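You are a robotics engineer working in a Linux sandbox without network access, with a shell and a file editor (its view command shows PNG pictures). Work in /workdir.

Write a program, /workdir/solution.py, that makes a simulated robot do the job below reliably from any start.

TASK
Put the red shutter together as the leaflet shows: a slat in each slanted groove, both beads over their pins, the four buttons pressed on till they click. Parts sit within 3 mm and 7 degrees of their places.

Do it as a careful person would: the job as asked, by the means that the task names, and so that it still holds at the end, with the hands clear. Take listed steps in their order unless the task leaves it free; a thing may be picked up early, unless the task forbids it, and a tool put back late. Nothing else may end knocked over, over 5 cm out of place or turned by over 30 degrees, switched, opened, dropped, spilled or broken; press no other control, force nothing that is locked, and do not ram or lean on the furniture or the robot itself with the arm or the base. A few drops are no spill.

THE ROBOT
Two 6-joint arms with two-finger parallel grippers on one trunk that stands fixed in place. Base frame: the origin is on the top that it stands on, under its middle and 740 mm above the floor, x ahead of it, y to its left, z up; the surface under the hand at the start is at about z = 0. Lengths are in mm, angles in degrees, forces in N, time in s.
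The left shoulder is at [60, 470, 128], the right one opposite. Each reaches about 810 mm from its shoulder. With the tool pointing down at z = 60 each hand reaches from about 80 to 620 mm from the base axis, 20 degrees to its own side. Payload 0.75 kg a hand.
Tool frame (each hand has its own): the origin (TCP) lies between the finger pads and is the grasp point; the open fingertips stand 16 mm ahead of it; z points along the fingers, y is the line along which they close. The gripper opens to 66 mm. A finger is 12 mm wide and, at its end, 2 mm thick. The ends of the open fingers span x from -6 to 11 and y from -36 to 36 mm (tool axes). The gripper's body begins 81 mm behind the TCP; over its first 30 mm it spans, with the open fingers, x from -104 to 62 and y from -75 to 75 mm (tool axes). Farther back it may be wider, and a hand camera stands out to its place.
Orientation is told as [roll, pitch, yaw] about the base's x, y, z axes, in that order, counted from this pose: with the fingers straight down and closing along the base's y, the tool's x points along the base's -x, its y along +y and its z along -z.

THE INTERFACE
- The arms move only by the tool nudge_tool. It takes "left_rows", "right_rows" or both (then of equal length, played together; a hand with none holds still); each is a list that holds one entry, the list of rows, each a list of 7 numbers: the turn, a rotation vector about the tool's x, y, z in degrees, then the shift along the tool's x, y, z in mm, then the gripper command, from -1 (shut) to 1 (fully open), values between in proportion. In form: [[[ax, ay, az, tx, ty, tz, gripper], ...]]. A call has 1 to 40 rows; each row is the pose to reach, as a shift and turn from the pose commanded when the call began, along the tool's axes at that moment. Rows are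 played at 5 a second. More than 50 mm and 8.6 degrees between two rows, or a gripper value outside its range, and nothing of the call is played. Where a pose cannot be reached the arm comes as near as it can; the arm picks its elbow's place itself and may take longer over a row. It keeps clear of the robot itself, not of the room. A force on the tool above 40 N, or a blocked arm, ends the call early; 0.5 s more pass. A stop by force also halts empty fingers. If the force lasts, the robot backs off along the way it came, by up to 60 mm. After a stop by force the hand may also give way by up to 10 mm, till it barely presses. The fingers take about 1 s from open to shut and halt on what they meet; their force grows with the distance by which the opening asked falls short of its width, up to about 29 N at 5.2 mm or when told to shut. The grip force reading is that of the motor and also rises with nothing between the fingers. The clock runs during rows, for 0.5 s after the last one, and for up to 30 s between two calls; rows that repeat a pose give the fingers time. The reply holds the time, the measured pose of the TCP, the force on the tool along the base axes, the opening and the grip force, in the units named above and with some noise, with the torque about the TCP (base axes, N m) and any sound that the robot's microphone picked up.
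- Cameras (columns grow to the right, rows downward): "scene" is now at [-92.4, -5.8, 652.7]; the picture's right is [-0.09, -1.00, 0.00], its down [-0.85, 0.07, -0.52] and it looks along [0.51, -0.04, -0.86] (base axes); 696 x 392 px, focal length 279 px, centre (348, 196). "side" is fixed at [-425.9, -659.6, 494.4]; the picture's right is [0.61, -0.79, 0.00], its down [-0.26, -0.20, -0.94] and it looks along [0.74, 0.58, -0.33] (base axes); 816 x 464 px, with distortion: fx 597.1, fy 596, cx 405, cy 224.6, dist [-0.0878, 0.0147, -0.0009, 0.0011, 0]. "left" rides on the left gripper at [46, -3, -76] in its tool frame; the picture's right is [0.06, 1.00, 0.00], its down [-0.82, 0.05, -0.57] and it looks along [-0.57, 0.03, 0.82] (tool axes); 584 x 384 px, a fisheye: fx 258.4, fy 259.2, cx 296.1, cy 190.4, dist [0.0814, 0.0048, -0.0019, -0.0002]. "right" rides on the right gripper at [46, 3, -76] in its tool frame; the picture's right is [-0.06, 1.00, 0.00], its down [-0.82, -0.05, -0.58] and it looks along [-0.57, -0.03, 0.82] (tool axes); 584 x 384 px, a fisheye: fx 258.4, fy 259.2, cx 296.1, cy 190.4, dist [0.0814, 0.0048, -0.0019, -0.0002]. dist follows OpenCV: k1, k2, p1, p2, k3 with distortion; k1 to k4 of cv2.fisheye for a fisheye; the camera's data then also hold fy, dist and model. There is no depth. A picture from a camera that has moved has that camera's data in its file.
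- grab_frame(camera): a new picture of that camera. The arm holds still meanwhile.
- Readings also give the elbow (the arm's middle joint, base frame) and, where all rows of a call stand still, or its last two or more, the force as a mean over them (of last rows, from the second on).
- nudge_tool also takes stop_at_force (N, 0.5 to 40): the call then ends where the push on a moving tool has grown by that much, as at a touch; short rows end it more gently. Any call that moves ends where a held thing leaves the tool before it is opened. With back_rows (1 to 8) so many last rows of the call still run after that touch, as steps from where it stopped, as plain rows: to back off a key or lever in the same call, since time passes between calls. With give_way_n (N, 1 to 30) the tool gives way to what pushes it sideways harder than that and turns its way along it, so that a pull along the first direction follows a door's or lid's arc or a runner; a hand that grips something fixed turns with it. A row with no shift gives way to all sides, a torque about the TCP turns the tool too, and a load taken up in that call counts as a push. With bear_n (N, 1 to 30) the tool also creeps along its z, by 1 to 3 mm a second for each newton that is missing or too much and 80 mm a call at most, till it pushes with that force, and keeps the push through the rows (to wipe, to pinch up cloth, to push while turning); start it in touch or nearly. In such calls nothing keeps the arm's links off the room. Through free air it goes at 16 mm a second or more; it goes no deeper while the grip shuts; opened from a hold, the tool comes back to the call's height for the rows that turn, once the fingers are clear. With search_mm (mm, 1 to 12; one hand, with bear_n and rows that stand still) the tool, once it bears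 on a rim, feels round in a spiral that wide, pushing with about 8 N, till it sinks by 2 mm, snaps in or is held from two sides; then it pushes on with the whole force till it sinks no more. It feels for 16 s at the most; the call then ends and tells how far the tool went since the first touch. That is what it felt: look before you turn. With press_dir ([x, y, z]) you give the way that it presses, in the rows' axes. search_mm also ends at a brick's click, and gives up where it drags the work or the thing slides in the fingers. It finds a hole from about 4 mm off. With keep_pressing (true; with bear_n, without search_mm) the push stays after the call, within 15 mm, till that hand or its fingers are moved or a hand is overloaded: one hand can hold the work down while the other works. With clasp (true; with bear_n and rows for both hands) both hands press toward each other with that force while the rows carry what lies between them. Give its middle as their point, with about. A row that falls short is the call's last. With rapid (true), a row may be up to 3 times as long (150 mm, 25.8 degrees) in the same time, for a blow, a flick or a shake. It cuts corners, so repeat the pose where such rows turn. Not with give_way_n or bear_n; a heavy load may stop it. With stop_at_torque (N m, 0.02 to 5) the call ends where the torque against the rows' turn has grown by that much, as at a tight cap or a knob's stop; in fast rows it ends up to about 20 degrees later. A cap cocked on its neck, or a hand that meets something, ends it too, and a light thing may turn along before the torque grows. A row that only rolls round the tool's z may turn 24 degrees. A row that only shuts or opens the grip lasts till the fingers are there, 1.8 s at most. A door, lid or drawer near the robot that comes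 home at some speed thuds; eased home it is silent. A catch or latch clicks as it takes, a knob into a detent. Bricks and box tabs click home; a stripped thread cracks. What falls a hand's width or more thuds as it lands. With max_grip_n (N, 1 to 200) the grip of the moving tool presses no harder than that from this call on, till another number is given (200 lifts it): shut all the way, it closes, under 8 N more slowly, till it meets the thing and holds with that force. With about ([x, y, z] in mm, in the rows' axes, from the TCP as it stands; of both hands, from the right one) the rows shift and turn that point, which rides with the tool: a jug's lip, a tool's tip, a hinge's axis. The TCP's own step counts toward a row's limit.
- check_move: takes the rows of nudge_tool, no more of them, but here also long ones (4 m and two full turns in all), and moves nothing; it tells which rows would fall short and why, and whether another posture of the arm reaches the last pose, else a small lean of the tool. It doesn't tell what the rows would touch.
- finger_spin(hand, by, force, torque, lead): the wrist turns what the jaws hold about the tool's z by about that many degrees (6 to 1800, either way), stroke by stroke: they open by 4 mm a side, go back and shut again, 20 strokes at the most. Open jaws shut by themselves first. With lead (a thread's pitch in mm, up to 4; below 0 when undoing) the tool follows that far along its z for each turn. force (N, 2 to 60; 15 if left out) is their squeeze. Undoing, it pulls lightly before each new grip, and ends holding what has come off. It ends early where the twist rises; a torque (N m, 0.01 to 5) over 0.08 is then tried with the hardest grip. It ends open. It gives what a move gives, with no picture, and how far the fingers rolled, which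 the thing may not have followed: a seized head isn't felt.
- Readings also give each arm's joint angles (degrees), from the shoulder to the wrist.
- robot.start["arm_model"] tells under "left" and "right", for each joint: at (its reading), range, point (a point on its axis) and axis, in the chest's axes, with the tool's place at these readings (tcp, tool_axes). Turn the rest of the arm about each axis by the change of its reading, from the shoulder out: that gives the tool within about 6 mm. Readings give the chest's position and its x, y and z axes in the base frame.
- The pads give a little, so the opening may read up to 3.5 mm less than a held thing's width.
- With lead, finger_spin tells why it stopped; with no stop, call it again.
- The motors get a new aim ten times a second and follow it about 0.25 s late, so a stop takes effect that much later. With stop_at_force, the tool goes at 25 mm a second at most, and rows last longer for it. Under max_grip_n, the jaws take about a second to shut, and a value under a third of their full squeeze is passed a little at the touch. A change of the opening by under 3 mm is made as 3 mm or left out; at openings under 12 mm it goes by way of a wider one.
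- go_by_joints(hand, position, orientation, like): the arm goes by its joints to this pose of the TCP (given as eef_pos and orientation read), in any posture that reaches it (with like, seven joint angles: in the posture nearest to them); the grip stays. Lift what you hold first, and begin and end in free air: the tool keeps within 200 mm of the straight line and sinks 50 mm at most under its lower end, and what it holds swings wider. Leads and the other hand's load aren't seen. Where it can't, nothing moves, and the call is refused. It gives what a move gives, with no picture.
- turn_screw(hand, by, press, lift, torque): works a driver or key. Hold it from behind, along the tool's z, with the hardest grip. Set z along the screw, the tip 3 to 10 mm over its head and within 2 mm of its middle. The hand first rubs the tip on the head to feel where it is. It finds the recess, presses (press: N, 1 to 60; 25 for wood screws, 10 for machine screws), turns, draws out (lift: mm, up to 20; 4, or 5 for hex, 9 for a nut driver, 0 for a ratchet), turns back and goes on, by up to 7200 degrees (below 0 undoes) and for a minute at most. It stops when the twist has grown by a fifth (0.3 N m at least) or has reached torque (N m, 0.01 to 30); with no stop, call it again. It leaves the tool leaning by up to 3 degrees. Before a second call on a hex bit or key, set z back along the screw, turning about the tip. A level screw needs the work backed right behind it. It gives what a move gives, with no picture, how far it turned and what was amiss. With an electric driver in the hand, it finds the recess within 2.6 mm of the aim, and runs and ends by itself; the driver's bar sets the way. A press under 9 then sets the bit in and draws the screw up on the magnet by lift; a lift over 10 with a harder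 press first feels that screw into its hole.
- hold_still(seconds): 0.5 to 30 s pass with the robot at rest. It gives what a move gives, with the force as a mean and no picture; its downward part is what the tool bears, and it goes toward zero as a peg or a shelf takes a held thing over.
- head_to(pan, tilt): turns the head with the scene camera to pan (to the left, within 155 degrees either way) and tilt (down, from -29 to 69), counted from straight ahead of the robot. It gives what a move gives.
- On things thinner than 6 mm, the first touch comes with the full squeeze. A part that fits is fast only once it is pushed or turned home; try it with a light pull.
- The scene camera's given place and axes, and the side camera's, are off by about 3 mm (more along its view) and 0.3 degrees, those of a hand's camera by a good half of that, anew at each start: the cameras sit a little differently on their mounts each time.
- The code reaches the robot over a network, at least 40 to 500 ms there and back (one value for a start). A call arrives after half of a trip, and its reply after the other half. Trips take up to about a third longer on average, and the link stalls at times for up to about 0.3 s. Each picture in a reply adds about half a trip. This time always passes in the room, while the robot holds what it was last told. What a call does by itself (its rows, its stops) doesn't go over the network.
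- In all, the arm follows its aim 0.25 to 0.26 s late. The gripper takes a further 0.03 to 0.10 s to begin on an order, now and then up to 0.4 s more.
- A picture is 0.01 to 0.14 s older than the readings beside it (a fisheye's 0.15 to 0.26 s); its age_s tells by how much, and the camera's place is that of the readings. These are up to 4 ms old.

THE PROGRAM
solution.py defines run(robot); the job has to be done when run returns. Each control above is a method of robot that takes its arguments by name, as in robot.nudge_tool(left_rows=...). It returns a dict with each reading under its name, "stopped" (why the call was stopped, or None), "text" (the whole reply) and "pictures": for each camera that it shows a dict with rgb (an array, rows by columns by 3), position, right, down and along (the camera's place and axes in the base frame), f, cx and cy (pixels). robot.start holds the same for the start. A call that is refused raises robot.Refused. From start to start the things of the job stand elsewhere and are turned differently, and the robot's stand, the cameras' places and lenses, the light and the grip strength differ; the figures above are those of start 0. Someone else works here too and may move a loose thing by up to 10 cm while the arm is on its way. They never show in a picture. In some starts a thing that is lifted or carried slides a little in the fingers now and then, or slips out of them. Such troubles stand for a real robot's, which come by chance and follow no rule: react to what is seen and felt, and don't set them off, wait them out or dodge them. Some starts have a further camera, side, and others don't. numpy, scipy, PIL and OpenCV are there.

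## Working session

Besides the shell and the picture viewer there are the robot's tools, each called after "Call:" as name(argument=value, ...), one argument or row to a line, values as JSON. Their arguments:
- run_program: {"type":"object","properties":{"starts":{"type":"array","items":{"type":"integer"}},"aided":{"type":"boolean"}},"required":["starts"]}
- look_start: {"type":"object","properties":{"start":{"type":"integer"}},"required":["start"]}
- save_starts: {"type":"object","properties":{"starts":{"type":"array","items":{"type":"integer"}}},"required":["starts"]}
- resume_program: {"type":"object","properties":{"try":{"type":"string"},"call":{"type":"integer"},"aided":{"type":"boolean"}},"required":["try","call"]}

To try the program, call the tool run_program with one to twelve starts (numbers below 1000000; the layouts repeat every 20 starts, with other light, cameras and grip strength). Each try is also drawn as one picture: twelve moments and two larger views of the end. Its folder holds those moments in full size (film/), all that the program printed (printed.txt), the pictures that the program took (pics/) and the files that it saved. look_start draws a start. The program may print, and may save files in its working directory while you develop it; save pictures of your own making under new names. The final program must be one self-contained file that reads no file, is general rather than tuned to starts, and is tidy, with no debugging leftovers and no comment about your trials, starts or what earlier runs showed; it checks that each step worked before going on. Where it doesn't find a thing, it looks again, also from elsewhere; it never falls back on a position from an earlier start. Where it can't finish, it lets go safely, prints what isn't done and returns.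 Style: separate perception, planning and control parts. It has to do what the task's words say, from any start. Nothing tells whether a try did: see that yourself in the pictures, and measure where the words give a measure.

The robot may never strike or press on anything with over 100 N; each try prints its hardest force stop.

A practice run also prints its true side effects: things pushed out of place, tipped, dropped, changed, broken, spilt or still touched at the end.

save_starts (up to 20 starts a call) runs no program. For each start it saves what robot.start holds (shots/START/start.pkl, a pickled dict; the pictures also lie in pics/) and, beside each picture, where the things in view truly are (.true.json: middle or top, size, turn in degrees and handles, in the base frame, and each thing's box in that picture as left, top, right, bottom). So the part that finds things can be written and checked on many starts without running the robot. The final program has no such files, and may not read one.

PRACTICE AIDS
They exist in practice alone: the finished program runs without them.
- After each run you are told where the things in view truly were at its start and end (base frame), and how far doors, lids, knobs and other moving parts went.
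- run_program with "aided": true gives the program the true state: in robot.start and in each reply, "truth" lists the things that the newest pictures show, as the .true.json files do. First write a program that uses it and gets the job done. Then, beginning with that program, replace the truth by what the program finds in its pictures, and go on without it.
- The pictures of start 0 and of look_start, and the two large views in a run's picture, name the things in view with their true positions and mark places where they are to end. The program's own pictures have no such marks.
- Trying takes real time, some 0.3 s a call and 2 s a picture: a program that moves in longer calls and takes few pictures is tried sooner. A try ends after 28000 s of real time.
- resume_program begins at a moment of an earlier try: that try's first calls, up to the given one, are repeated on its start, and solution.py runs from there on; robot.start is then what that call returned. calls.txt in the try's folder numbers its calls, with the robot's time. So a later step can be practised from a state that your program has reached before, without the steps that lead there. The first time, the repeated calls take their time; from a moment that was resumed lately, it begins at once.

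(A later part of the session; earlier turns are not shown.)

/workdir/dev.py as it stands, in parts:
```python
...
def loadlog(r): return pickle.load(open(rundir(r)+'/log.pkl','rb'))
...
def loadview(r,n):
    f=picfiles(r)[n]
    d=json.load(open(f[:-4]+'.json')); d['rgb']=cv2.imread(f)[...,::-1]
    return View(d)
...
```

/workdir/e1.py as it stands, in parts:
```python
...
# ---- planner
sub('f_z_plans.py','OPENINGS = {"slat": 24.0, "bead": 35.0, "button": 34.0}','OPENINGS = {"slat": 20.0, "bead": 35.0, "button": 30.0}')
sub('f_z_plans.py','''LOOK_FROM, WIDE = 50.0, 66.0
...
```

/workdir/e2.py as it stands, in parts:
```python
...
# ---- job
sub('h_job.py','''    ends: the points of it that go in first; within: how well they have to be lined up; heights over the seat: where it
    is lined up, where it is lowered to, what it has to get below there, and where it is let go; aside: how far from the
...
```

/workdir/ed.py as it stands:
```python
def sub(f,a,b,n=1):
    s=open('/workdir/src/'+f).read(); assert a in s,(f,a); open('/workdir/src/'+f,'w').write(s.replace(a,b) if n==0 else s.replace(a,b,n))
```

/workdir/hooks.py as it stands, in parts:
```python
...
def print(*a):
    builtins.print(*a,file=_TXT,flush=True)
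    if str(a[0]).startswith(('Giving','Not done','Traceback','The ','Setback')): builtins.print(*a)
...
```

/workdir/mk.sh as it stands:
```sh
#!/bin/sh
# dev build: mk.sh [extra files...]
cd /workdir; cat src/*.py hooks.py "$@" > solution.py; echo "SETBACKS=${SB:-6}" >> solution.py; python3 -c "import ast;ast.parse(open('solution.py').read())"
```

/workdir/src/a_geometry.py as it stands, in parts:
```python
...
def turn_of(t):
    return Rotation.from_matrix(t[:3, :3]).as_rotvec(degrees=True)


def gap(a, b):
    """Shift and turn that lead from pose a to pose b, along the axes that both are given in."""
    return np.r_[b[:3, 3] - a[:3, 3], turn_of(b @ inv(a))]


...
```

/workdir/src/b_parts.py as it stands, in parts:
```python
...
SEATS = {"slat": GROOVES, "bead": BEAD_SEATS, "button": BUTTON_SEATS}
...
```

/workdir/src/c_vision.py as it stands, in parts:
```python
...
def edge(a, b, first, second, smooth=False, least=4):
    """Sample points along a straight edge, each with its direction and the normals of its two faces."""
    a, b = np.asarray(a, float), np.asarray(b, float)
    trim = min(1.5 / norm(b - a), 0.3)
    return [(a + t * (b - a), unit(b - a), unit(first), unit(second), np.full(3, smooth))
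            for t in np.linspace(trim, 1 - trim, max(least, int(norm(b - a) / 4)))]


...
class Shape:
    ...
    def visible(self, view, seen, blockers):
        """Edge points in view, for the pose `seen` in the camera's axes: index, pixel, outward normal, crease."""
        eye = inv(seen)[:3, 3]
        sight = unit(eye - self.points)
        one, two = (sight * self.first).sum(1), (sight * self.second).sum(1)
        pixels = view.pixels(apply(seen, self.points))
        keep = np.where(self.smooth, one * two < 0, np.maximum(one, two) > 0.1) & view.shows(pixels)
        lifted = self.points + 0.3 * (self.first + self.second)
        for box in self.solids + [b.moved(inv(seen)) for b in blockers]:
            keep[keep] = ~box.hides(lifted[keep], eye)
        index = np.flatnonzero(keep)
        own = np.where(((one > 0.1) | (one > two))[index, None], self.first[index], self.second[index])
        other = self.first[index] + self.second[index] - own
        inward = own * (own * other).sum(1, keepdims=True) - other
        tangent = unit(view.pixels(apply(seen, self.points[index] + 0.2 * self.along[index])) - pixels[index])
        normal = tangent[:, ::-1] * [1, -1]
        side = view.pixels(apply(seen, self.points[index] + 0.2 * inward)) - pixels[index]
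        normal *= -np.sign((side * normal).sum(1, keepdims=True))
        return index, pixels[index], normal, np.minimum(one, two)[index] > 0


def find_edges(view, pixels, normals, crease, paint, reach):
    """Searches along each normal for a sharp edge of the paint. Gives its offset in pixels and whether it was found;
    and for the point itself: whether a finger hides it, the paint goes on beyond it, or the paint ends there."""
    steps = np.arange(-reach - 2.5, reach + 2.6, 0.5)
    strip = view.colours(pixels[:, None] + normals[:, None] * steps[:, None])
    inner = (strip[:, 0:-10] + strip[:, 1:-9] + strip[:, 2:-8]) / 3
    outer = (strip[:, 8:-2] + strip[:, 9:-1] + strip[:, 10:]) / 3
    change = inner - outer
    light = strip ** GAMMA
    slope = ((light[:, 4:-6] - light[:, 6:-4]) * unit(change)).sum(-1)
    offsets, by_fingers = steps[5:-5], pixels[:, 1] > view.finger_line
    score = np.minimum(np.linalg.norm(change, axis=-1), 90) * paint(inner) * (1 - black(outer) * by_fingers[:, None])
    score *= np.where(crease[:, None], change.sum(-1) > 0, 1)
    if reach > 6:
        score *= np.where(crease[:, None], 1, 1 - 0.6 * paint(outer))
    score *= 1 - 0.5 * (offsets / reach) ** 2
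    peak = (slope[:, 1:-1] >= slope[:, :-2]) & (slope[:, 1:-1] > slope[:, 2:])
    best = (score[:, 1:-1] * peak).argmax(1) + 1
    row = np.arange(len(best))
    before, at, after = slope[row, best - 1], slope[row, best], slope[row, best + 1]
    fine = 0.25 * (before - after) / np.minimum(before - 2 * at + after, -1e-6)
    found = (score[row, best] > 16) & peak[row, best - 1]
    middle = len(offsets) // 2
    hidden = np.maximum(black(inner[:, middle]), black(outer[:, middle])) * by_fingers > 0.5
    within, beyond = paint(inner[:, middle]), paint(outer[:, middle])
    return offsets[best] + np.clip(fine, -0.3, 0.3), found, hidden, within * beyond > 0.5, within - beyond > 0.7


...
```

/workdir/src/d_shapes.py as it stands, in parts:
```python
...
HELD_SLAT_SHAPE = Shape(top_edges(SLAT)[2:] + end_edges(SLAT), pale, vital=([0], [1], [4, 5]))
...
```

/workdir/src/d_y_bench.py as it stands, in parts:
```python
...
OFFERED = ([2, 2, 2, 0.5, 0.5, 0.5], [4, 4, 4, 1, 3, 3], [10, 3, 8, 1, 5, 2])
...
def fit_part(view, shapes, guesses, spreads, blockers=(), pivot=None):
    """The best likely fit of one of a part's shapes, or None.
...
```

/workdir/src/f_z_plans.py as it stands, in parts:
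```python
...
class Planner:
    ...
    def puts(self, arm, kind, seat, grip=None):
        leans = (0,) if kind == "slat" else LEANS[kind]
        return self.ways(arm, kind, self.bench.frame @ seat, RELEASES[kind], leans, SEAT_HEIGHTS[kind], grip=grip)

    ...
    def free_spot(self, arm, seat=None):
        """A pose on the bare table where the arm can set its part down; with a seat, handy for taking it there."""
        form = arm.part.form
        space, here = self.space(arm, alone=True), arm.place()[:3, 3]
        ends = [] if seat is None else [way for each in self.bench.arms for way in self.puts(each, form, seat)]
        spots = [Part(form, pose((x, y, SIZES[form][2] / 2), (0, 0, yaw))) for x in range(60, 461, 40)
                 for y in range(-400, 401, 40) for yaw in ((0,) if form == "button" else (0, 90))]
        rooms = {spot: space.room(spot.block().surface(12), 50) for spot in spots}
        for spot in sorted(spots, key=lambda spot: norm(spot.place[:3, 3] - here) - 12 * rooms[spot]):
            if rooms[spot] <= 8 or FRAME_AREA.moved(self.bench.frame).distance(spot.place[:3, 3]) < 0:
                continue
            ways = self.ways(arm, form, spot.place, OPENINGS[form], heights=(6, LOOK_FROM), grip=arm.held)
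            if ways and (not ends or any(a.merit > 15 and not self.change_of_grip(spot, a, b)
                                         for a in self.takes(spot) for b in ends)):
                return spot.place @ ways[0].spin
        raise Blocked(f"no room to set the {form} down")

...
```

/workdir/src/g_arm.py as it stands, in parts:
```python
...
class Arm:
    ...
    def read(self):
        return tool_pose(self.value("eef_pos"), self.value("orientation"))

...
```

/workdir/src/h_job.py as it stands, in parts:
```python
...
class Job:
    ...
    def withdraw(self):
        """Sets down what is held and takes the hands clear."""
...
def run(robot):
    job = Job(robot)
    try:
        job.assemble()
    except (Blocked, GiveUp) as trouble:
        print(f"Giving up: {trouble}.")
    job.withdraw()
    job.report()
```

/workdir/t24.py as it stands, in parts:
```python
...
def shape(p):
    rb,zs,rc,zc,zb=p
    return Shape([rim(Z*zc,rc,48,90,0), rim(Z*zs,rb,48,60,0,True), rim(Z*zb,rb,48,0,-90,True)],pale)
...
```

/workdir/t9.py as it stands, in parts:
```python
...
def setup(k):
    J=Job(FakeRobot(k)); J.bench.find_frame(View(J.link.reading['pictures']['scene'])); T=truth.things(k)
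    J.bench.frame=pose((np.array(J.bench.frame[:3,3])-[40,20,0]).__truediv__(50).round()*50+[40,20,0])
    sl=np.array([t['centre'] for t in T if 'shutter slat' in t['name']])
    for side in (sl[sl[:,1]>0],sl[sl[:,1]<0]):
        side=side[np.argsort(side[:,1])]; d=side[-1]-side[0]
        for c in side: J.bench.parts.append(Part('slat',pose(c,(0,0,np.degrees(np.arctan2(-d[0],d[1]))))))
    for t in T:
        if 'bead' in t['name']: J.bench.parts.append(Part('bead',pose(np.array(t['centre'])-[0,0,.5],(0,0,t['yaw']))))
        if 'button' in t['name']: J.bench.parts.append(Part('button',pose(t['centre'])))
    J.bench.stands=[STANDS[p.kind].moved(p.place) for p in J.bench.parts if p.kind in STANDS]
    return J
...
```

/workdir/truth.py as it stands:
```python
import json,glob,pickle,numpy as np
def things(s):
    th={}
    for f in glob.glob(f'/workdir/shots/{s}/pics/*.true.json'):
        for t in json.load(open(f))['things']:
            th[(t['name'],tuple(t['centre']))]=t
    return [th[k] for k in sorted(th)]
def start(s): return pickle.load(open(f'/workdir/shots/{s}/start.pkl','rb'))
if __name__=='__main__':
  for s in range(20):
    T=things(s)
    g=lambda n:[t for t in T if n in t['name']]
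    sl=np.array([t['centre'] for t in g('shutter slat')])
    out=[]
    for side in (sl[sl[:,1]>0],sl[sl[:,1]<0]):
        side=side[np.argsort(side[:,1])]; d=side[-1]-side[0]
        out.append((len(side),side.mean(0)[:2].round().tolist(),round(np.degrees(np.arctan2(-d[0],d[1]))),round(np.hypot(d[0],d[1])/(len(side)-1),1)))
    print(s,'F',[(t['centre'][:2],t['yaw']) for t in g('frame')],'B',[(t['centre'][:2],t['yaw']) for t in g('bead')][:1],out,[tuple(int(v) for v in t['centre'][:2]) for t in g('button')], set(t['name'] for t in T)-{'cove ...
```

View /workdir/v/a.png

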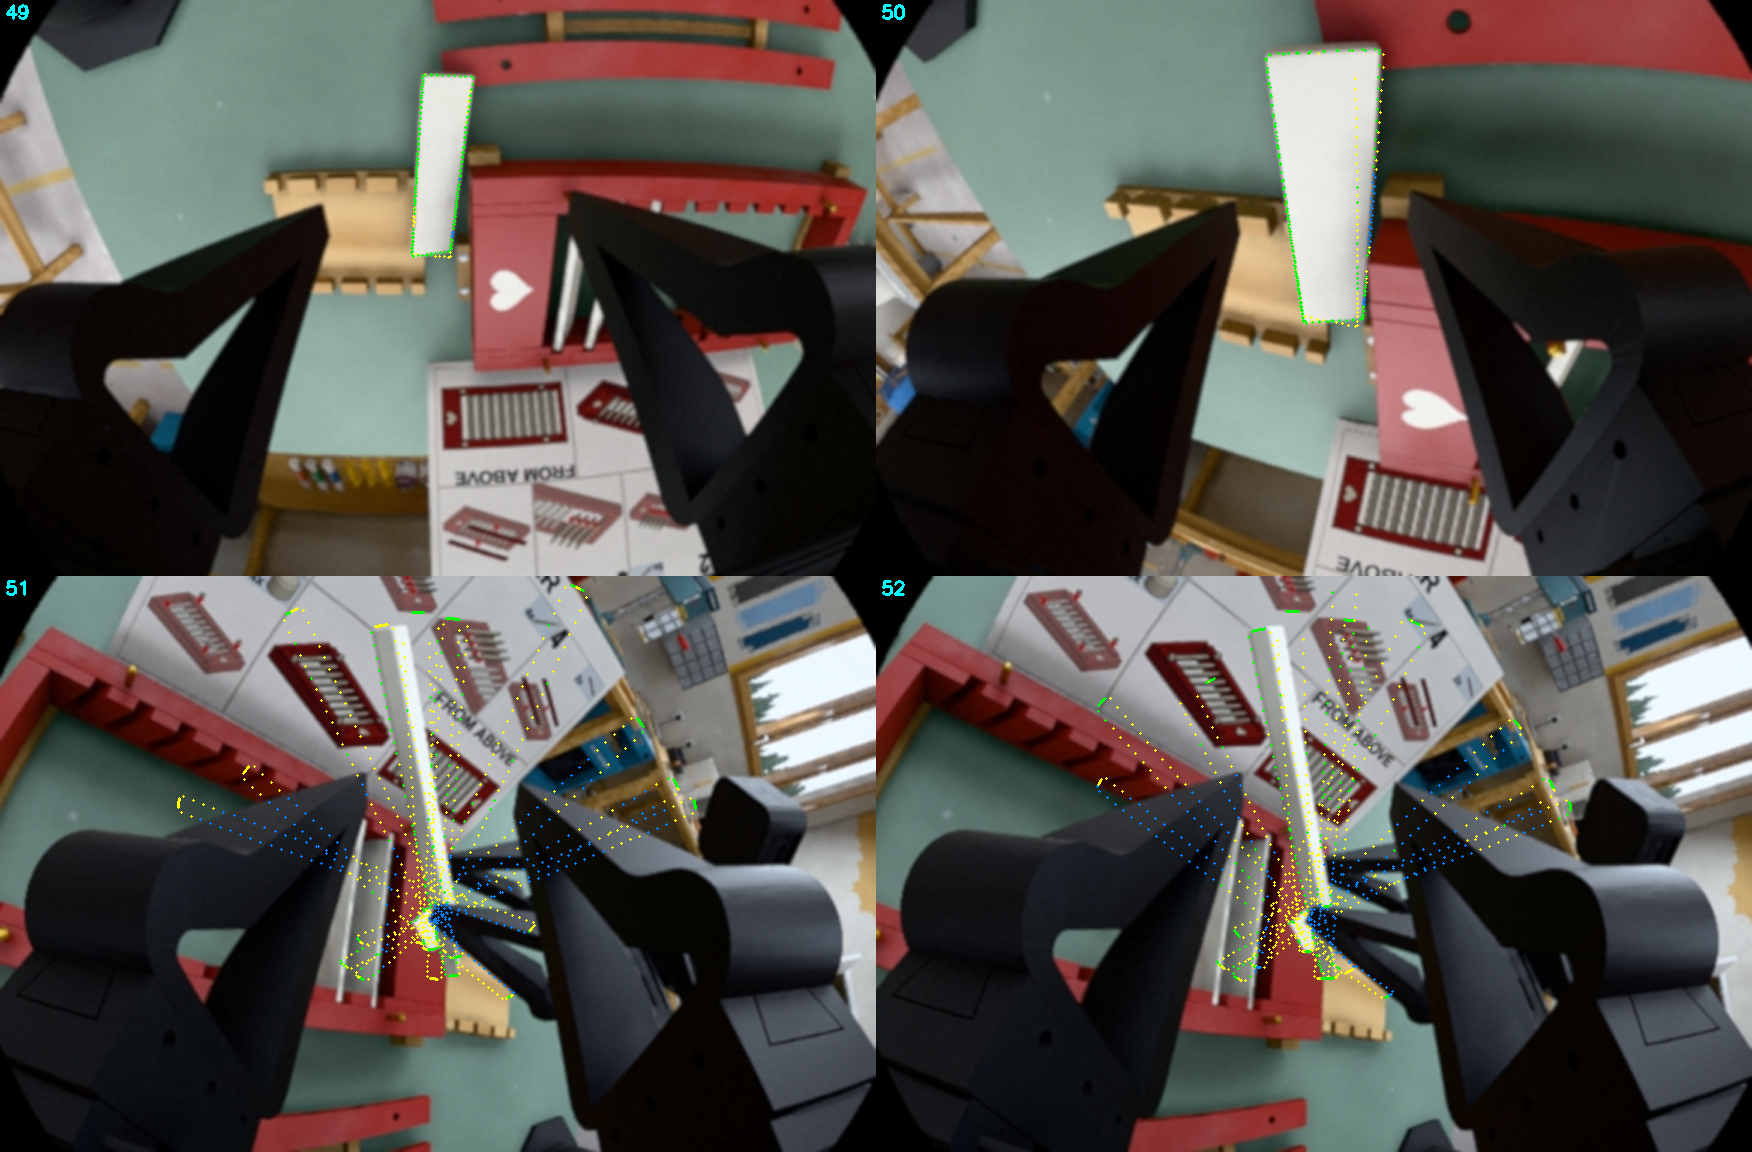

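```bash
cd /workdir; cat dev.py; cat > t82.py <<'E'
from dev import *
np.set_printoptions(precision=2,suppress=True,linewidth=220)
r=sys.argv[1]; L=loadlog(r); ims=[]
for n in map(int,sys.argv[2:]):
    v=loadview(r,n); v.finger_line=np.inf
    F=[l for l in L if l[0]=='fit' and l[1]==n and l[3]=='HELD_SLAT_SHAPE']
    for l in sorted(F,key=lambda l:-l[11])[:2]:
        v.place=l[12]; shape=HELD_SLAT_SHAPE
        index,pixels,normals,crease=shape.visible(v,l[9],[])
        off,found,hidden,faded,ending=find_edges(v,pixels,normals,crease,shape.paint,2)
        ok=found&(np.abs(off)<1.2); m=index[ok]; t=index[found|~hidden]
        P=l[12]@l[9]
        print(n,P[:3,3].round(),turn_of(P).round(),'%.2f'%l[11],'hits',np.bincount(shape.edge[m],minlength=6),'tests',np.bincount(shape.edge[t],minlength=6),'faded',np.bincount(shape.edge[index[faded&~found]],minlength=6),'ending',np.bincount(shape.edge[index[ending&~found]],minlength=6))
        S=3; im=cv2.resize(np.uint8(np.clip(v.rgb,0,255))[...,::-1],None,fx=S,fy=S,interpolation=cv2.INTER_CUBIC)
        for p,k in zip(pixels,ok): cv2.circle(im,tuple(int(x) for x in (p+0.5)*S),1,(0,200,0) if k else (0,0,255),-1)
        ims.append(im[:850,620:1050])
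cv2.imwrite('v/a.png',np.hstack(ims))
E
python3 t82.py 056_start136 51 52
```

```text
import glob,pickle,sys
exec(''.join(open(f).read() for f in sorted(glob.glob('/workdir/src/*.py'))))
np.set_printoptions(precision=2,suppress=True,linewidth=220)
def save(n,rgb): cv2.imwrite('/workdir/v/'+n+'.png',np.ascontiguousarray(np.clip(rgb,0,255).astype(np.uint8)[...,::-1]))
def overlay(view,items,s=2,blockers=()):
    im=cv2.resize(view.rgb,None,fx=s,fy=s,interpolation=cv2.INTER_CUBIC).clip(0,255).astype(np.uint8)
    for shape,seen in items:
        idx,px,n,cr=shape.visible(view,seen,blockers)
        if not len(idx): continue
        off,found,hid,fad,_e=find_edges(view,px,n,cr,shape.paint,2)
        for p,o,f,h in zip(px,off,found,hid):
            col=(0,255,0) if f and abs(o)<.8 else ((0,128,255) if h else (255,255,0))
            cv2.circle(im,tuple(np.round((p+.5)*s-.5).astype(int)),1,col,-1)
    return im
def grid(ims,cols):
    ims=list(ims)
    while len(ims)%cols: ims.append(np.zeros_like(ims[0]))
    return np.vstack([np.hstack(ims[i:i+cols]) for i in range(0,len(ims),cols)])
class FakeRobot:
    class Refused(Exception): pass
    def __init__(s,k):
        import truth; s.start=truth.start(k)
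import json,os
def rundir(r): return sorted(glob.glob('/workdir/runs/%03d_*'%r))[0] if isinstance(r,int) else '/workdir/runs/'+r
def loadlog(r): return pickle.load(open(rundir(r)+'/log.pkl','rb'))
def picfiles(r): return [f for f in sorted(glob.glob(rundir(r)+'/pics/*.png'),key=lambda f:int(os.path.basename(f).split('_')[0])) if not os.path.basename(f).startswith('000')]
def loadview(r,n):
    f=picfiles(r)[n]
    d=json.load(open(f[:-4]+'.json')); d['rgb']=cv2.imread(f)[...,::-1]
    return View(d)
def showfits(r,ns,s=1.5,cols=3,name='a',crop=None):
    L=loadlog(r); ims=[]
    for n in ns:
        v=loadview(r,n); im=cv2.resize(v.rgb,None,fx=s,fy=s,interpolation=cv2.INTER_CUBIC).clip(0,255).astype(np.uint8)
        for l in L:
            if l[0]=='fit' and l[1]==n and l[3] in globals():
                shape=globals()[l[3]]; idx,px,nr,cr=shape.visible(v,l[9],[Box(a,b) for a,b in l[8]])
                if not len(idx): continue
                off,found,hid,fad,_e=find_edges(v,px,nr,cr,shape.paint,2)
                for p,o,f,h in zip(px,off,found,hid):
                    col=(0,255,0) if f and abs(o)<.8 else ((0,128,255) if h else (255,255,0))
                    cv2.circle(im,tuple(np.round((p+.5)*s-.5).astype(int)),1,col,-1)
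        if crop: im=im[int(crop[1]*s):int(crop[3]*s),int(crop[0]*s):int(crop[2]*s)].copy()
        cv2.putText(im,str(n),(5,18),0,.6,(0,255,255),2); ims.append(im)
    h=max(i.shape[0] for i in ims); w=max(i.shape[1] for i in ims)
    save(name,grid([np.pad(i,((0,h-i.shape[0]),(0,w-i.shape[1]),(0,0))) for i in ims],cols))
def bestfits(r,shape):
    best={}
    for l in loadlog(r):
        if l[0]=='fit' and l[3]==shape and l[2]!='scene' and (l[1] not in best or l[11]*min(l[10],30)>best[l[1]][11]*min(best[l[1]][10],30)): best[l[1]]=l
    return best
def zoom(v,shape,seen,blockers=(),half=None,size=300,text='',dots=True):
    c=v.pixels(seen[:3,3]); half=half or max(20,int(258*20/norm(seen[:3,3]))); s=size/(2*half)
    M=np.array([[s,0,size/2-s*c[0]],[0,s,size/2-s*c[1]]]); im=cv2.warpAffine(v.rgb,M,(size,size),flags=cv2.INTER_CUBIC).clip(0,255).astype(np.uint8)
    idx,px,nr,cr=shape.visible(v,seen,blockers)
    if len(idx) and dots:
        off,found,hid,fad,_e=find_edges(v,px,nr,cr,shape.paint,2)
        for p,o,f,h in zip(px,off,found,hid):
            cv2.circle(im,tuple(np.round(M@np.r_[p,1]).astype(int)),2,(0,255,0) if f and abs(o)<.8 else ((0,128,255) if h else (255,255,0)),-1)
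    cv2.putText(im,text,(5,18),0,.55,(0,255,255),2); return im
def calls(r,p0,p1,side=None):
    L=loadlog(r); pic={l[1]:l[2] for l in L if l[0]=='pic'}
    for l in L:
        if l[0]=='call' and pic[p0]<=l[1]<=pic.get(p1,1e9):
            k,rep=l[3],l[4]
            if l[2]=='grab_frame': print(l[1],'pic',[n for n in pic if pic[n]==l[1]],k); continue
            for s in ('left','right'):
                if s+'_rows' in k or k.get('hand')==s: print(l[1],l[2],s,len(k[s+'_rows'][0]) if s+'_rows' in k else '',rep['clock'],rep[s+'_eef_pos'],rep[s+'_orientation'],'F',rep[s+'_wrist_force'],'w',rep[s+'_width'],rep[s+'_grasp_force'],rep['stopped'] or '')
51 [383.   4. 200.] [  63.  -58. -121.] 0.67 hits [ 0 33 12  0  0  0] tests [39 39 12  0 12  0] faded [30  1  0  0 12  0] ending [0 0 0 0 0 0]
51 [395.  -4. 199.] [  77.  -54. -126.] 0.58 hits [14 12 10  0  0 12] tests [39 39 12  0  0 12] faded [13 20  0  0  0  0] ending [0 2 2 0 0 0]
52 [384.   2. 196.] [  63.  -61. -121.] 0.71 hits [ 0 32 12  0 12  0] tests [39 39 12  0 12  0] faded [31  2  0  0  0  0] ending [0 0 0 0 0 0]
52 [409.   5. 214.] [  84.  -53. -118.] 0.53 hits [10 15 12  0  0  0] tests [37 37 12  0  0  0] faded [12 16  0  0  0  0] ending [2 0 0 0 0 0]
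```

View /workdir/v/a.png

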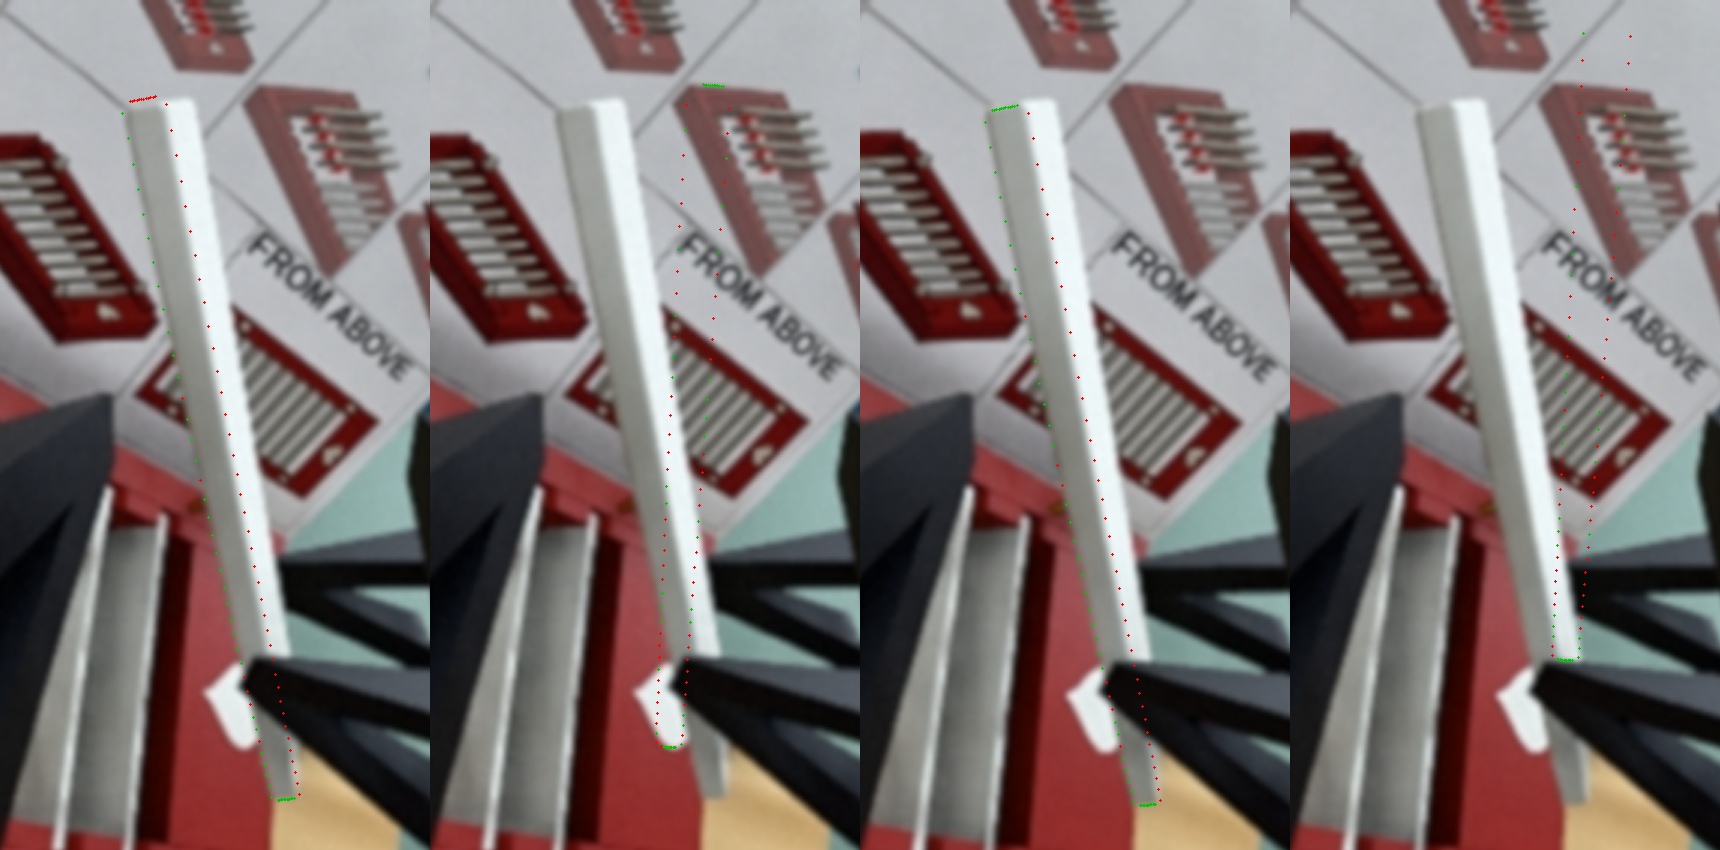

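```bash
cd /workdir; python3 - <<'E'
from ed import sub
sub('c_vision.py','''        """Edge points in view, for the pose `seen` in the camera's axes: index, pixel, outward normal, crease."""
''','''        """Edge points in view, for the pose `seen` in the camera's axes: index, pixel, outward normal and crease.

        Where two faces meet in a crease, the upper one is the lighter: 1 if that is the inner one, else -1."""
''')
sub('c_vision.py','''        return index, pixels[index], normal, np.minimum(one, two)[index] > 0
''','''        rise = (own - other) @ (view.place @ seen)[2, :3] * (np.minimum(one, two)[index] > 0)
        return index, pixels[index], normal, np.sign(rise) * (np.abs(rise) > 0.2)
''')
sub('c_vision.py','''    score *= np.where(crease[:, None], change.sum(-1) > 0, 1)
''','''    score *= change.sum(-1) * crease[:, None] >= 0
''')
sub('f_z_plans.py','''        ends = [] if seat is None else [way for each in self.bench.arms for way in self.puts(each, form, seat)]
''','''        seats = [seat] if seat is not None and form in SEATS else []
        ends = [way for each, seat in itertools.product(self.bench.arms, seats) for way in self.puts(each, form, seat)]
''')
E
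cat > t83.py <<'E'
from dev import *
r=sys.argv[1]; L=loadlog(r)
for n in map(int,sys.argv[2:]):
    v=loadview(r,n); v.finger_line=np.inf
    F=[l for l in L if l[0]=='fit' and l[1]==n and l[3]=='HELD_SLAT_SHAPE']
    v.place=F[0][12]
    f=fit_part(v,[HELD_SLAT_SHAPE],[F[0][-1]],OFFERED); how='plain'
    if not f: f=fit_part(v,[HELD_SLAT_SHAPE],[l[-1] for l in F[3:]],OFFERED[1:2]); how='swung'
    print(n,how,f and (gap(F[0][-1],f.place),f.share,f.fair,f.count))
E
python3 t83.py 056_start136 51 52; cat dry.py; ls *.py | tr '\n' ' '
```

```text
51 swung (array([  1.88,   2.57,  -7.63, -10.07,   4.59,   3.57]), np.float64(0.8381410256410255), np.float64(0.8712606837606837), 79)
52 swung (array([  1.44,   2.6 ,  -7.04, -10.12,   4.89,   3.27]), np.float64(0.8717948717948718), np.float64(0.8851495726495727), 82)
# kinematic dry run of the job with perfect perception:  dry.py mode k...   (mode: plain | button | flat | bead)
import os; os.environ['OMP_NUM_THREADS']=os.environ['OPENBLAS_NUM_THREADS']='1'
from t9 import *
import dev,traceback
from multiprocessing import Pool
G=dev.__dict__
def rig(J,out):
    B=J.bench
    for arm in J.arms:
        arm.q=arm.joints(); arm.w=66.; arm.aim_known=True
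        arm.joints=lambda arm=arm: arm.q
        arm.width=lambda arm=arm: arm.w
        arm.look=lambda: None
        def follow(path,arm=arm,**k): arm.q=np.array(path[-1]); return True
        arm.follow=follow
        def grip(o,rows=2,arm=arm):
            arm.opening=o; tip=apply(arm.place(),(2,0,10))
            cand=[(Box(a.place()@a.held,SIZES[a.part.form]),7) for a in J.arms if a.part]+[(p.block(),SIZES[p.form][1]) for p in B.resting()]
            arm.w=o if o else next((w for b,w in cand if b.distance(tip)<1),0)
        arm.grip=grip
        def push(*a): J.link.clicked=True; return True
        arm.push=push
    B.see_loose=lambda *a: True; B.see_frame=lambda *a: B.frame; B.see_held=lambda *a: True; B.see_offered=lambda v,p: p; B.see_seated=lambda *a: 0
    def stand(arm,place): J.go(arm,lifted(place,25)@inv(arm.held)); J.straight(arm,lifted(place,-5.5)@inv(arm.held))
    J.stand=stand; J.prepare=lambda: None
    def search(kind): raise GiveUp('search')
    J.search=search
    for name in('pass_slat','set_down'):
        def f(*a,name=name,g=getattr(J,name)): out.append(name[0].upper()); return g(*a)
        setattr(J,name,f)
    def take(part,seat,way,g=J.take): out.append(' %s%s%d'%(part.form[:2],way.arm.side[0],way.lean)); return g(part,seat,way)
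    J.take=take
    G['print']=lambda *a: out.append('<'+a[0][9:]+'>')
    for arm in J.arms: J.park(arm)
def seat_all(J,kinds):
    for kind in kinds:
        for p,s in zip(J.bench.loose(kind),SEATS[kind]): p.seat=s; p.place=J.bench.frame@s; p.seated=True
def free(J,part,room):
    return Space(J.arms[0].chain,J.bench.obstacles([part]),30).room(part.block().surface(6))>room
def one(a):
    mode,k=a; J=setup(k%20); out=[]; t=time.time(); rng=np.random.default_rng(k); B=J.bench; note=''
    if mode=='button':
        seat_all(J,['slat','bead'])
        for p in B.loose('button'):
            home=p.place
            while True:
                d=rng.uniform(-100,100,2); p.place=shifted(home,(*d,0))
                if norm(d)<100 and free(J,p,15) and p.place[0,3]>-60: break
        note=str([p.place[:2,3].round().astype(int).tolist() for p in B.loose('button')])
    if mode=='flat':
        n=rng.integers(9); S=sorted(B.loose('slat'),key=lambda p:p.place[1,3])
        for p,s in zip(S[:n],GROOVES): p.seat=s; p.place=B.frame@s; p.seated=True
        p=S[n]; home=p.place; p.form='flat slat'
        while True:
            p.place=pose((*(home[:2,3]+rng.normal(0,70,2)),3.5),(0,0,heading(home)+rng.normal(0,30)))
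            if free(J,p,1): break
        note='%d %s %d'%(n,p.place[:2,3].round(),heading(p.place))
        G['STEPS']=8; 
    try:
        rig(J,out); 
        if mode=='flat':
            for _ in range(10):
                if p.seated: break
                try: J.advance('slat')
                except Blocked as e: out.append('<%s>'%e)
        else: J.assemble()
        J.withdraw()
    except (Blocked,GiveUp) as e: out.append('!!%s'%e)
    except Exception: out.append(traceback.format_exc()[-600:])
    return '%d %s%s %ds'%(k,note,''.join(out)[:400],time.time()-t)
if __name__=='__main__':
    ks=[k for a in sys.argv[2:] for k in (range(*map(int,a.split(':'))) if ':' in a else [int(a)])]
    for r in Pool(2).imap(one,[(sys.argv[1],k) for k in ks]): sys.stdout.write(r+'\n'); sys.stdout.flush()
base_dev.py bt.py cl.py cs.py cz.py dev.py dry.py e1.py e2.py e3.py e4.py ed.py exp1.py exp10.py exp11.py exp12.py exp13.py exp14.py exp15.py exp15a.py exp16.py exp17.py exp18.py exp19.py exp2.py exp20.py exp21.py exp3.py exp4.py exp5.py exp6.py exp7.py exp8.py exp9.py geo.py hooks.py kin1.py lint.py meas1.py meas2.py mkres.py off.py plot.py replay.py res.py s1.py s10.py s2.py s3.py s4.py s5.py s6.py s7.py s8.py s9.py sheet.py smoke.py solution.py t1.py t10.py t11.py t12.py t13.py t14.py t15.py t16.py t17.py t18.py t19.py t2.py t20.py t21.py t22.py t23.py t24.py t25.py t26.py t27.py t28.py t29.py t3.py t30.py t31.py t32.py t33.py t34.py t35.py t36.py t37.py t38.py t4.py t40.py t41.py t42.py t43.py t44.py t45.py t46.py t47.py t48.py t49.py t5.py t50.py t51.py t52.py t53.py t54.py t55.py t56.py t57.py t58.py t59.py t6.py t60.py t61.py t62.py t63.py t64.py t65.py t66.py t67.py t7.py t70.py t71.py t72.py t73.py t74.py t75.py t76.py t77.py t78.py t79.py t8.py t80.py t81.py t82.py t83.py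 t9.py truth.py x_click.py 
```

```bash
cd /workdir; sed -i 's/J.bench.stands=\[STANDS\[p.kind\].moved(p.place) for p in J.bench.parts if p.kind in STANDS\]/J.bench.stands=[b.moved(p.place) for p in J.bench.parts for b in STANDS.get(p.kind,[])]/' t9.py; timeout 570 python3 fuzz.py 0:30 > /tmp/fz.txt 2>&1; tail -70 /tmp/fz.txt
```

```text
1(7s) 0(28s) 2(31s) 3(25s) 5(23s) 4(43s) 6(7s) 7(8s) 8(14s) 9(10s) 10(23s) 12(0s) 11(24s) 14(3s) 13(12s) 15(11s) 16(18s) 17(26s) 18(18s) 20(7s) 21(9s) 19(39s) 22(26s) 23(14s) 24(16s) 25(14s) 26(16s) 27(18s) 29(2s) 28(27s) 
44 press
36 Setback: a button was not gripped.
30 pass_slat
25 Setback: a slat was not gripped.
23 end too much went wrong
21 Setback: a button did not click.
16 Not done: 4 of 4 buttons are not in place.
12 Setback: an arm was stopped on its way.
11 Not done: 2 of 2 beads are not in place.
11 set_down
11 Setback: a bead was not gripped.
10 Setback: no clear way for the arm.
9 Setback: a button is not in the fingers.
8 Setback: a slat is not seen by the hand that is to take it.
7 Setback: a slat is not where it was.
6 Setback: a slat is not in the fingers.
5 Not done: a button is not known to be home.
5 Setback: a slat was missed by the other hand.
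4 Setback: a slat missed its seat.
4 Setback: a bead is not where it was.
3 Not done: 1 of 4 buttons are not in place.
3 Not done: 2 of 4 buttons are not in place.
3 Not done: 2 of 9 slats are not in place.
2 Not done: 1 of 9 slats are not in place.
2 Setback: a bead had to be pushed home.
2 end search
2 Setback: a button is not where it was.
2 Not done: 9 of 9 slats are not in place.
1 Not done: 3 of 4 buttons are not in place.
1 Setback: a bead is not in the fingers.
1 The left arm could not withdraw: no clear way for the arm.
1 let_go
1 Not done: 7 of 9 slats are not in place.
1 Not done: 6 of 9 slats are not in place.
1 Setback: a pose is out of reach.
1 Not done: 1 of 2 beads are not in place.
1 Setback: no room to set the flat slat down.
1 Not done: 5 of 9 slats are not in place.
1 Not done: a slat is not known to be home.
1 push_out
1 Setback: a slat had to be pushed into the open.
1 Setback: a slat had lodged askew.
```

```bash
cd /workdir; python3 - <<'E'
from ed import sub
sub('h_job.py','''    except (Blocked, GiveUp) as trouble:
        print(f"Giving up: {trouble}.")
    job.withdraw()
''','''    except Exception as trouble:        # whatever it is, nothing is to be left in the hands
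        print(f"Giving up: {trouble}.")
    if job.bench.frame is not None:     # else the arms have not moved
        job.withdraw()
''')
s=open('fuzz.py').read()
s=s.replace("    G['print']=lambda *a: out.update([a[0][:60]])\n","""    def pr(*a):
        tb=sys.exc_info()[2]; where=''
        if tb and ('clear way' in a[0] or 'reach' in a[0] or 'room' in a[0] or 'no place' in a[0]): where=' '+'>'.join(f.name for f in traceback.extract_tb(tb) if f.name not in('f','assemble','advance'))+' k%d'%J.k
        out.update([a[0][:50]+where])
    G['print']=pr
""").replace("    n=rng.integers(15); i=0","    J.k=k; n=rng.integers(15); i=0")
open('fuzz.py','w').write(s)
E
timeout 570 python3 fuzz.py 0:56 > /tmp/fz.txt 2>&1; grep -v "Not done" /tmp/fz.txt | cut -c1-300 | tail -70
```

```text
1(11s) 0(34s) 2(48s) 3(35s) 5(37s) 6(10s) 4(62s) 7(11s) 9(17s) 8(26s) 11(28s) 12(0s) 10(36s) 14(5s) 13(21s) 15(15s) 16(27s) 17(28s) 18(22s) 20(7s) 19(31s) 21(9s) 23(15s) 22(20s) 24(14s) 25(12s) 26(16s) 27(17s) 29(4s) 28(29s) 30(25s) 31(18s) 33(2s) 34(18s) 32(47s) 36(22s) 35(36s) 37(12s) 39(7s) 38(18
```

```bash
cd /workdir; cat /tmp/fz.txt | cut -c1-1500; (timeout 2400 python3 fuzz.py 0:120 > /tmp/fz.txt 2>&1 &) ; sleep 5
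```

```text
1(11s) 0(34s) 2(48s) 3(35s) 5(37s) 6(10s) 4(62s) 7(11s) 9(17s) 8(26s) 11(28s) 12(0s) 10(36s) 14(5s) 13(21s) 15(15s) 16(27s) 17(28s) 18(22s) 20(7s) 19(31s) 21(9s) 23(15s) 22(20s) 24(14s) 25(12s) 26(16s) 27(17s) 29(4s) 28(29s) 30(25s) 31(18s) 33(2s) 34(18s) 32(47s) 36(22s) 35(36s) 37(12s) 39(7s) 38(18s) 41(19s) 40(23s) 42(6s) 43(26s) 44(26s) 46(23s) 45(33s) 47(32s) 48(33s) 
```

```bash
cd /workdir; cat mkres.py | head -30; cat exp21.py; python3 mkres.py 056_start136 | tail -8
```

```text
# mkres.py run [call] : lists the snapshots, or writes res.py for the one at that call
import sys,pickle,base64,zlib
start,S=pickle.load(open('/workdir/runs/'+sys.argv[1]+'/snaps.pkl','rb'))
if len(sys.argv)<3:
    print(' '.join('%d:%d%s%s'%(s['n'],sum(p[3] for p in s['parts']),'h'*any(a[3] is not None for a in s['arms']),'u'*bool(s['unchecked'])) for s in S))
else:
    s=[s for s in S if s['n']==int(sys.argv[2])][-1]
    open('/workdir/res.py','w').write("\nimport base64,zlib\nSTART,SNAP=pickle.loads(zlib.decompress(base64.b64decode(%r)))\ndef go(robot): (step if 'step' in globals() else carry_on)(restore(robot,START,SNAP))\n"%base64.b64encode(zlib.compress(pickle.dumps((start,s)))))
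def step(J):
    global STEPS
    STEPS=8; carry_on(J)
47:0 54:0h 70:1u 72:1 78:1h 91:2u 93:2 99:2h 115:3u 117:3 123:3h 124:3 151:3 157:3h 160:3h 163:3h
```

```bash
cd /workdir; python3 mkres.py 056_start136 157; SB=14 ./mk.sh res.py exp21.py; grep -n "" runs/056_start136/calls.txt | sed -n 150,160p | cut -c1-120
```

```text
150:150 575.0 s nudge_tool
151:151 575.1 s grab_frame
152:152 584.0 s nudge_tool
153:153 584.1 s grab_frame
154:154 588.5 s nudge_tool
155:155 591.3 s nudge_tool
156:156 592.6 s nudge_tool
157:157 595.0 s nudge_tool
158:158 605.6 s nudge_tool
159:159 612.1 s nudge_tool
160:160 612.1 s grab_frame
```

Call:
resume_program(
  try="056_start136",
  call=157,
)

```text
start 136: the program ran to its end; ended at 786 s after 70 calls; force stops 0; side effects: none; picture: runs/057_start136/film.png
truly, at the start (base frame, mm): shutter slat middle [451.0, 407.0, 24.0], turned -90.0 degrees; shutter slat middle [450.0, 374.0, 24.0], turned -90.0 degrees; shutter slat middle [450.0, 340.0, 24.0], turned -90.0 degrees; shutter slat middle [449.0, 306.0, 24.0], turned -90.0 degrees; shutter slat middle [449.0, 272.0, 24.0], turned -90.0 degrees; shutter slat middle [356.0, -237.0, 24.0], turned -90.0 degrees; shutter slat middle [353.0, -271.0, 24.0], turned -90.0 degrees; shutter slat middle [351.0, -305.0, 24.0], turned -90.0 degrees; shutter slat middle [348.0, -339.0, 24.0], turned -90.0 degrees; cover bead middle [156.0, -26.0, 17.0], turned -85.0 degrees; cover bead middle [205.0, -22.0, 17.0], turned -85.0 degrees; wooden button middle [140.0, 206.0, 8.0], turned -92.0 degrees; wooden button middle [264.0, 454.0, 8.0], turned -168.0 degrees; wooden button middle [460.0, -400.0, 8.0], turned -31.0 degrees; wooden button middle [125.0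, -303.0, 8.0], turned 171.0 degrees; red shutter frame middle [390.0, 20.0, 40.0], turned -90.0 degrees
truly, at the end (base frame, mm): shutter slat middle [391.0, 44.0, 32.0], turned -90.0 degrees; shutter slat middle [450.0, 374.0, 24.0], turned 171.0 degrees; shutter slat middle [450.0, 340.0, 24.0], turned 171.0 degrees; shutter slat middle [449.0, 306.0, 24.0], turned 171.0 degrees; shutter slat middle [449.0, 272.0, 24.0], turned 171.0 degrees; shutter slat middle [390.0, 11.0, 32.0], turned 90.0 degrees; shutter slat middle [390.0, -21.0, 32.0], turned 90.0 degrees; shutter slat middle [390.0, -54.0, 32.0], turned 90.0 degrees; shutter slat middle [390.0, -87.0, 32.0], turned 90.0 degrees; cover bead middle [156.0, -26.0, 17.0], turned -85.0 degrees; cover bead middle [206.0, -22.0, 17.0], turned -86.0 degrees; wooden button middle [140.0, 206.0, 8.0], turned -92.0 degrees; wooden button middle [264.0, 454.0, 8.0], turned -168.0 degrees; wooden button middle [460.0, -400.0, 8.0], turned -31.0 degrees; wooden button middle [125.0, -303.0, 8.0], turned 171.0 degrees; slat comb middle [352.0, -289.0, 9.0], turned -94.0 degrees
Giving up: too much went wrong.
Not done: 4 of 9 slats are not in place.
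Not done: 2 of 2 beads are not in place.
Not done: 4 of 4 buttons are not in place.
```

```bash
cd /workdir; for i in $(seq 1 57); do pgrep -f fuzz.py >/dev/null || break; sleep 10; done; grep -v "Not done" /tmp/fz.txt | cut -c1-1800 | tail -70
```

```text
1(12s) 0(29s) 3(30s) 2(53s) 5(27s) 6(10s) 7(9s) 4(55s) 9(12s) 8(21s) 10(32s) 12(0s) 11(39s) 13(16s) 14(4s) 15(24s) 16(24s) 18(21s) 17(26s) 20(13s) 21(16s) 19(50s) 22(25s) 23(27s) 24(25s) 25(21s) 26(31s) 27(31s) 29(5s) 28(51s) 30(31s) 31(42s) 33(3s) 34(29s) 32(88s) 36(30s) 35(52s) 37(22s) 39(10s) 38(26s) 41(28s) 40(29s) 42(10s) 43(15s) 45(21s) 44(27s) 46(26s) 47(29s) 48(18s) 49(32s) 50(25s) 51(18s) 52(15s) 54(12s) 55(2s) 56(18s) 53(52s) 57(18s) 58(22s) 60(29s) 61(13s) 59(63s) 63(12s) 62(17s) 65(1s) 66(7s) 64(15s) 68(21s) 67(31s) 70(0s) 71(7s) 72(6s) 69(23s) 74(11s) 75(0s) 73(33s) 76(18s) 78(20s) 77(27s) 79(11s) 81(14s) 80(19s) 82(41s) 83(40s) 84(20s) 86(10s) 85(31s) 88(9s) 87(43s) 89(40s) 90(23s) 92(18s) 91(35s) 93(2s) 95(9s) 94(19s) 96(24s) 98(13s) 97(29s) 99(4s) 
```

```bash
cd /workdir; for i in $(seq 1 40); do pgrep -f "fuzz.py 0" >/dev/null || break; sleep 10; done; grep -v "Not done" /tmp/fz.txt | tail -n +2 | cut -c1-200 | tail -90; grep -c Traceback /tmp/fz.txt; grep -c "STILL HOLDS" /tmp/fz.txt
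```

```text
160 pass_slat
140 Setback: a slat was not gripped.
131 press
101 Setback: a button was not gripped.
96 end too much went wrong
68 Setback: a button did not click.
55 set_down
44 Setback: a slat is not seen by the hand that is to
38 Setback: a bead was not gripped.
35 Setback: an arm was stopped on its way.
32 Setback: a slat is not in the fingers.
26 Setback: a slat missed its seat.
23 Setback: a slat is not where it was.
19 Setback: a button is not in the fingers.
13 Setback: a slat was missed by the other hand.
12 Setback: no clear way for the arm. deliver>park>go>route k35
11 end search
9 Setback: no clear way for the arm. deliver>park>go>route k11
8 Setback: a bead is not in the fingers.
7 Setback: a slat is not seen to sit well in the fin
6 Setback: a bead is not where it was.
6 Setback: a bead missed its seat.
5 Setback: a button is not where it was.
5 Setback: a slat had to be pushed home.
4 Setback: a bead had to be pushed home.
4 push_out
4 Setback: a slat had to be pushed into the open.
3 let_go
3 Setback: a slat was not gripped where it seemed to
2 Setback: no clear way for the arm. fetch>take>go>route k90
2 Setback: a pose is out of reach. deliver>insert>sight>go k104
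1 Setback: no clear way for the arm. deliver>pass_slat>offer>park>go>route k11
1 The left arm could not withdraw: no clear way for  withdraw>set_down>hover>go>route k11
1 Setback: a pose is out of reach. settle>press>straight k16
1 Setback: no room to set the flat slat down. deliver>set_down>free_spot k21
1 Setback: a slat had lodged askew.
1 Setback: a pose is out of reach. settle>press>straight k31
1 The left arm could not withdraw: an arm was stoppe
1 Setback: no clear way for the arm. deliver>pass_slat>offer>park>go>route k35
1 The left arm could not withdraw: no clear way for  withdraw>set_down>hover>go>route k35
1 The left arm could not withdraw: no clear way for  withdraw>park>go>route k35
1 The right arm could not withdraw: no clear way for withdraw>park>go>route k35
1 Setback: a pose is out of reach. settle>press>straight k40
1 The left arm could not withdraw: a button is not i
1 The left arm could not withdraw: a slat is not in 
1 The right arm could not withdraw: a bead is not in
1 Setback: a slat is out of reach. fetch>lose k76
1 Setback: a button is not on its pin.
1 Setback: a bead is out of reach. fetch>lose k90
1 Setback: a slat is out of reach. fetch>lose k102
1 The right arm could not withdraw: no clear way for withdraw>set_down>hover>go>route k112
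1 The right arm could not withdraw: a slat is not in
0
0
```

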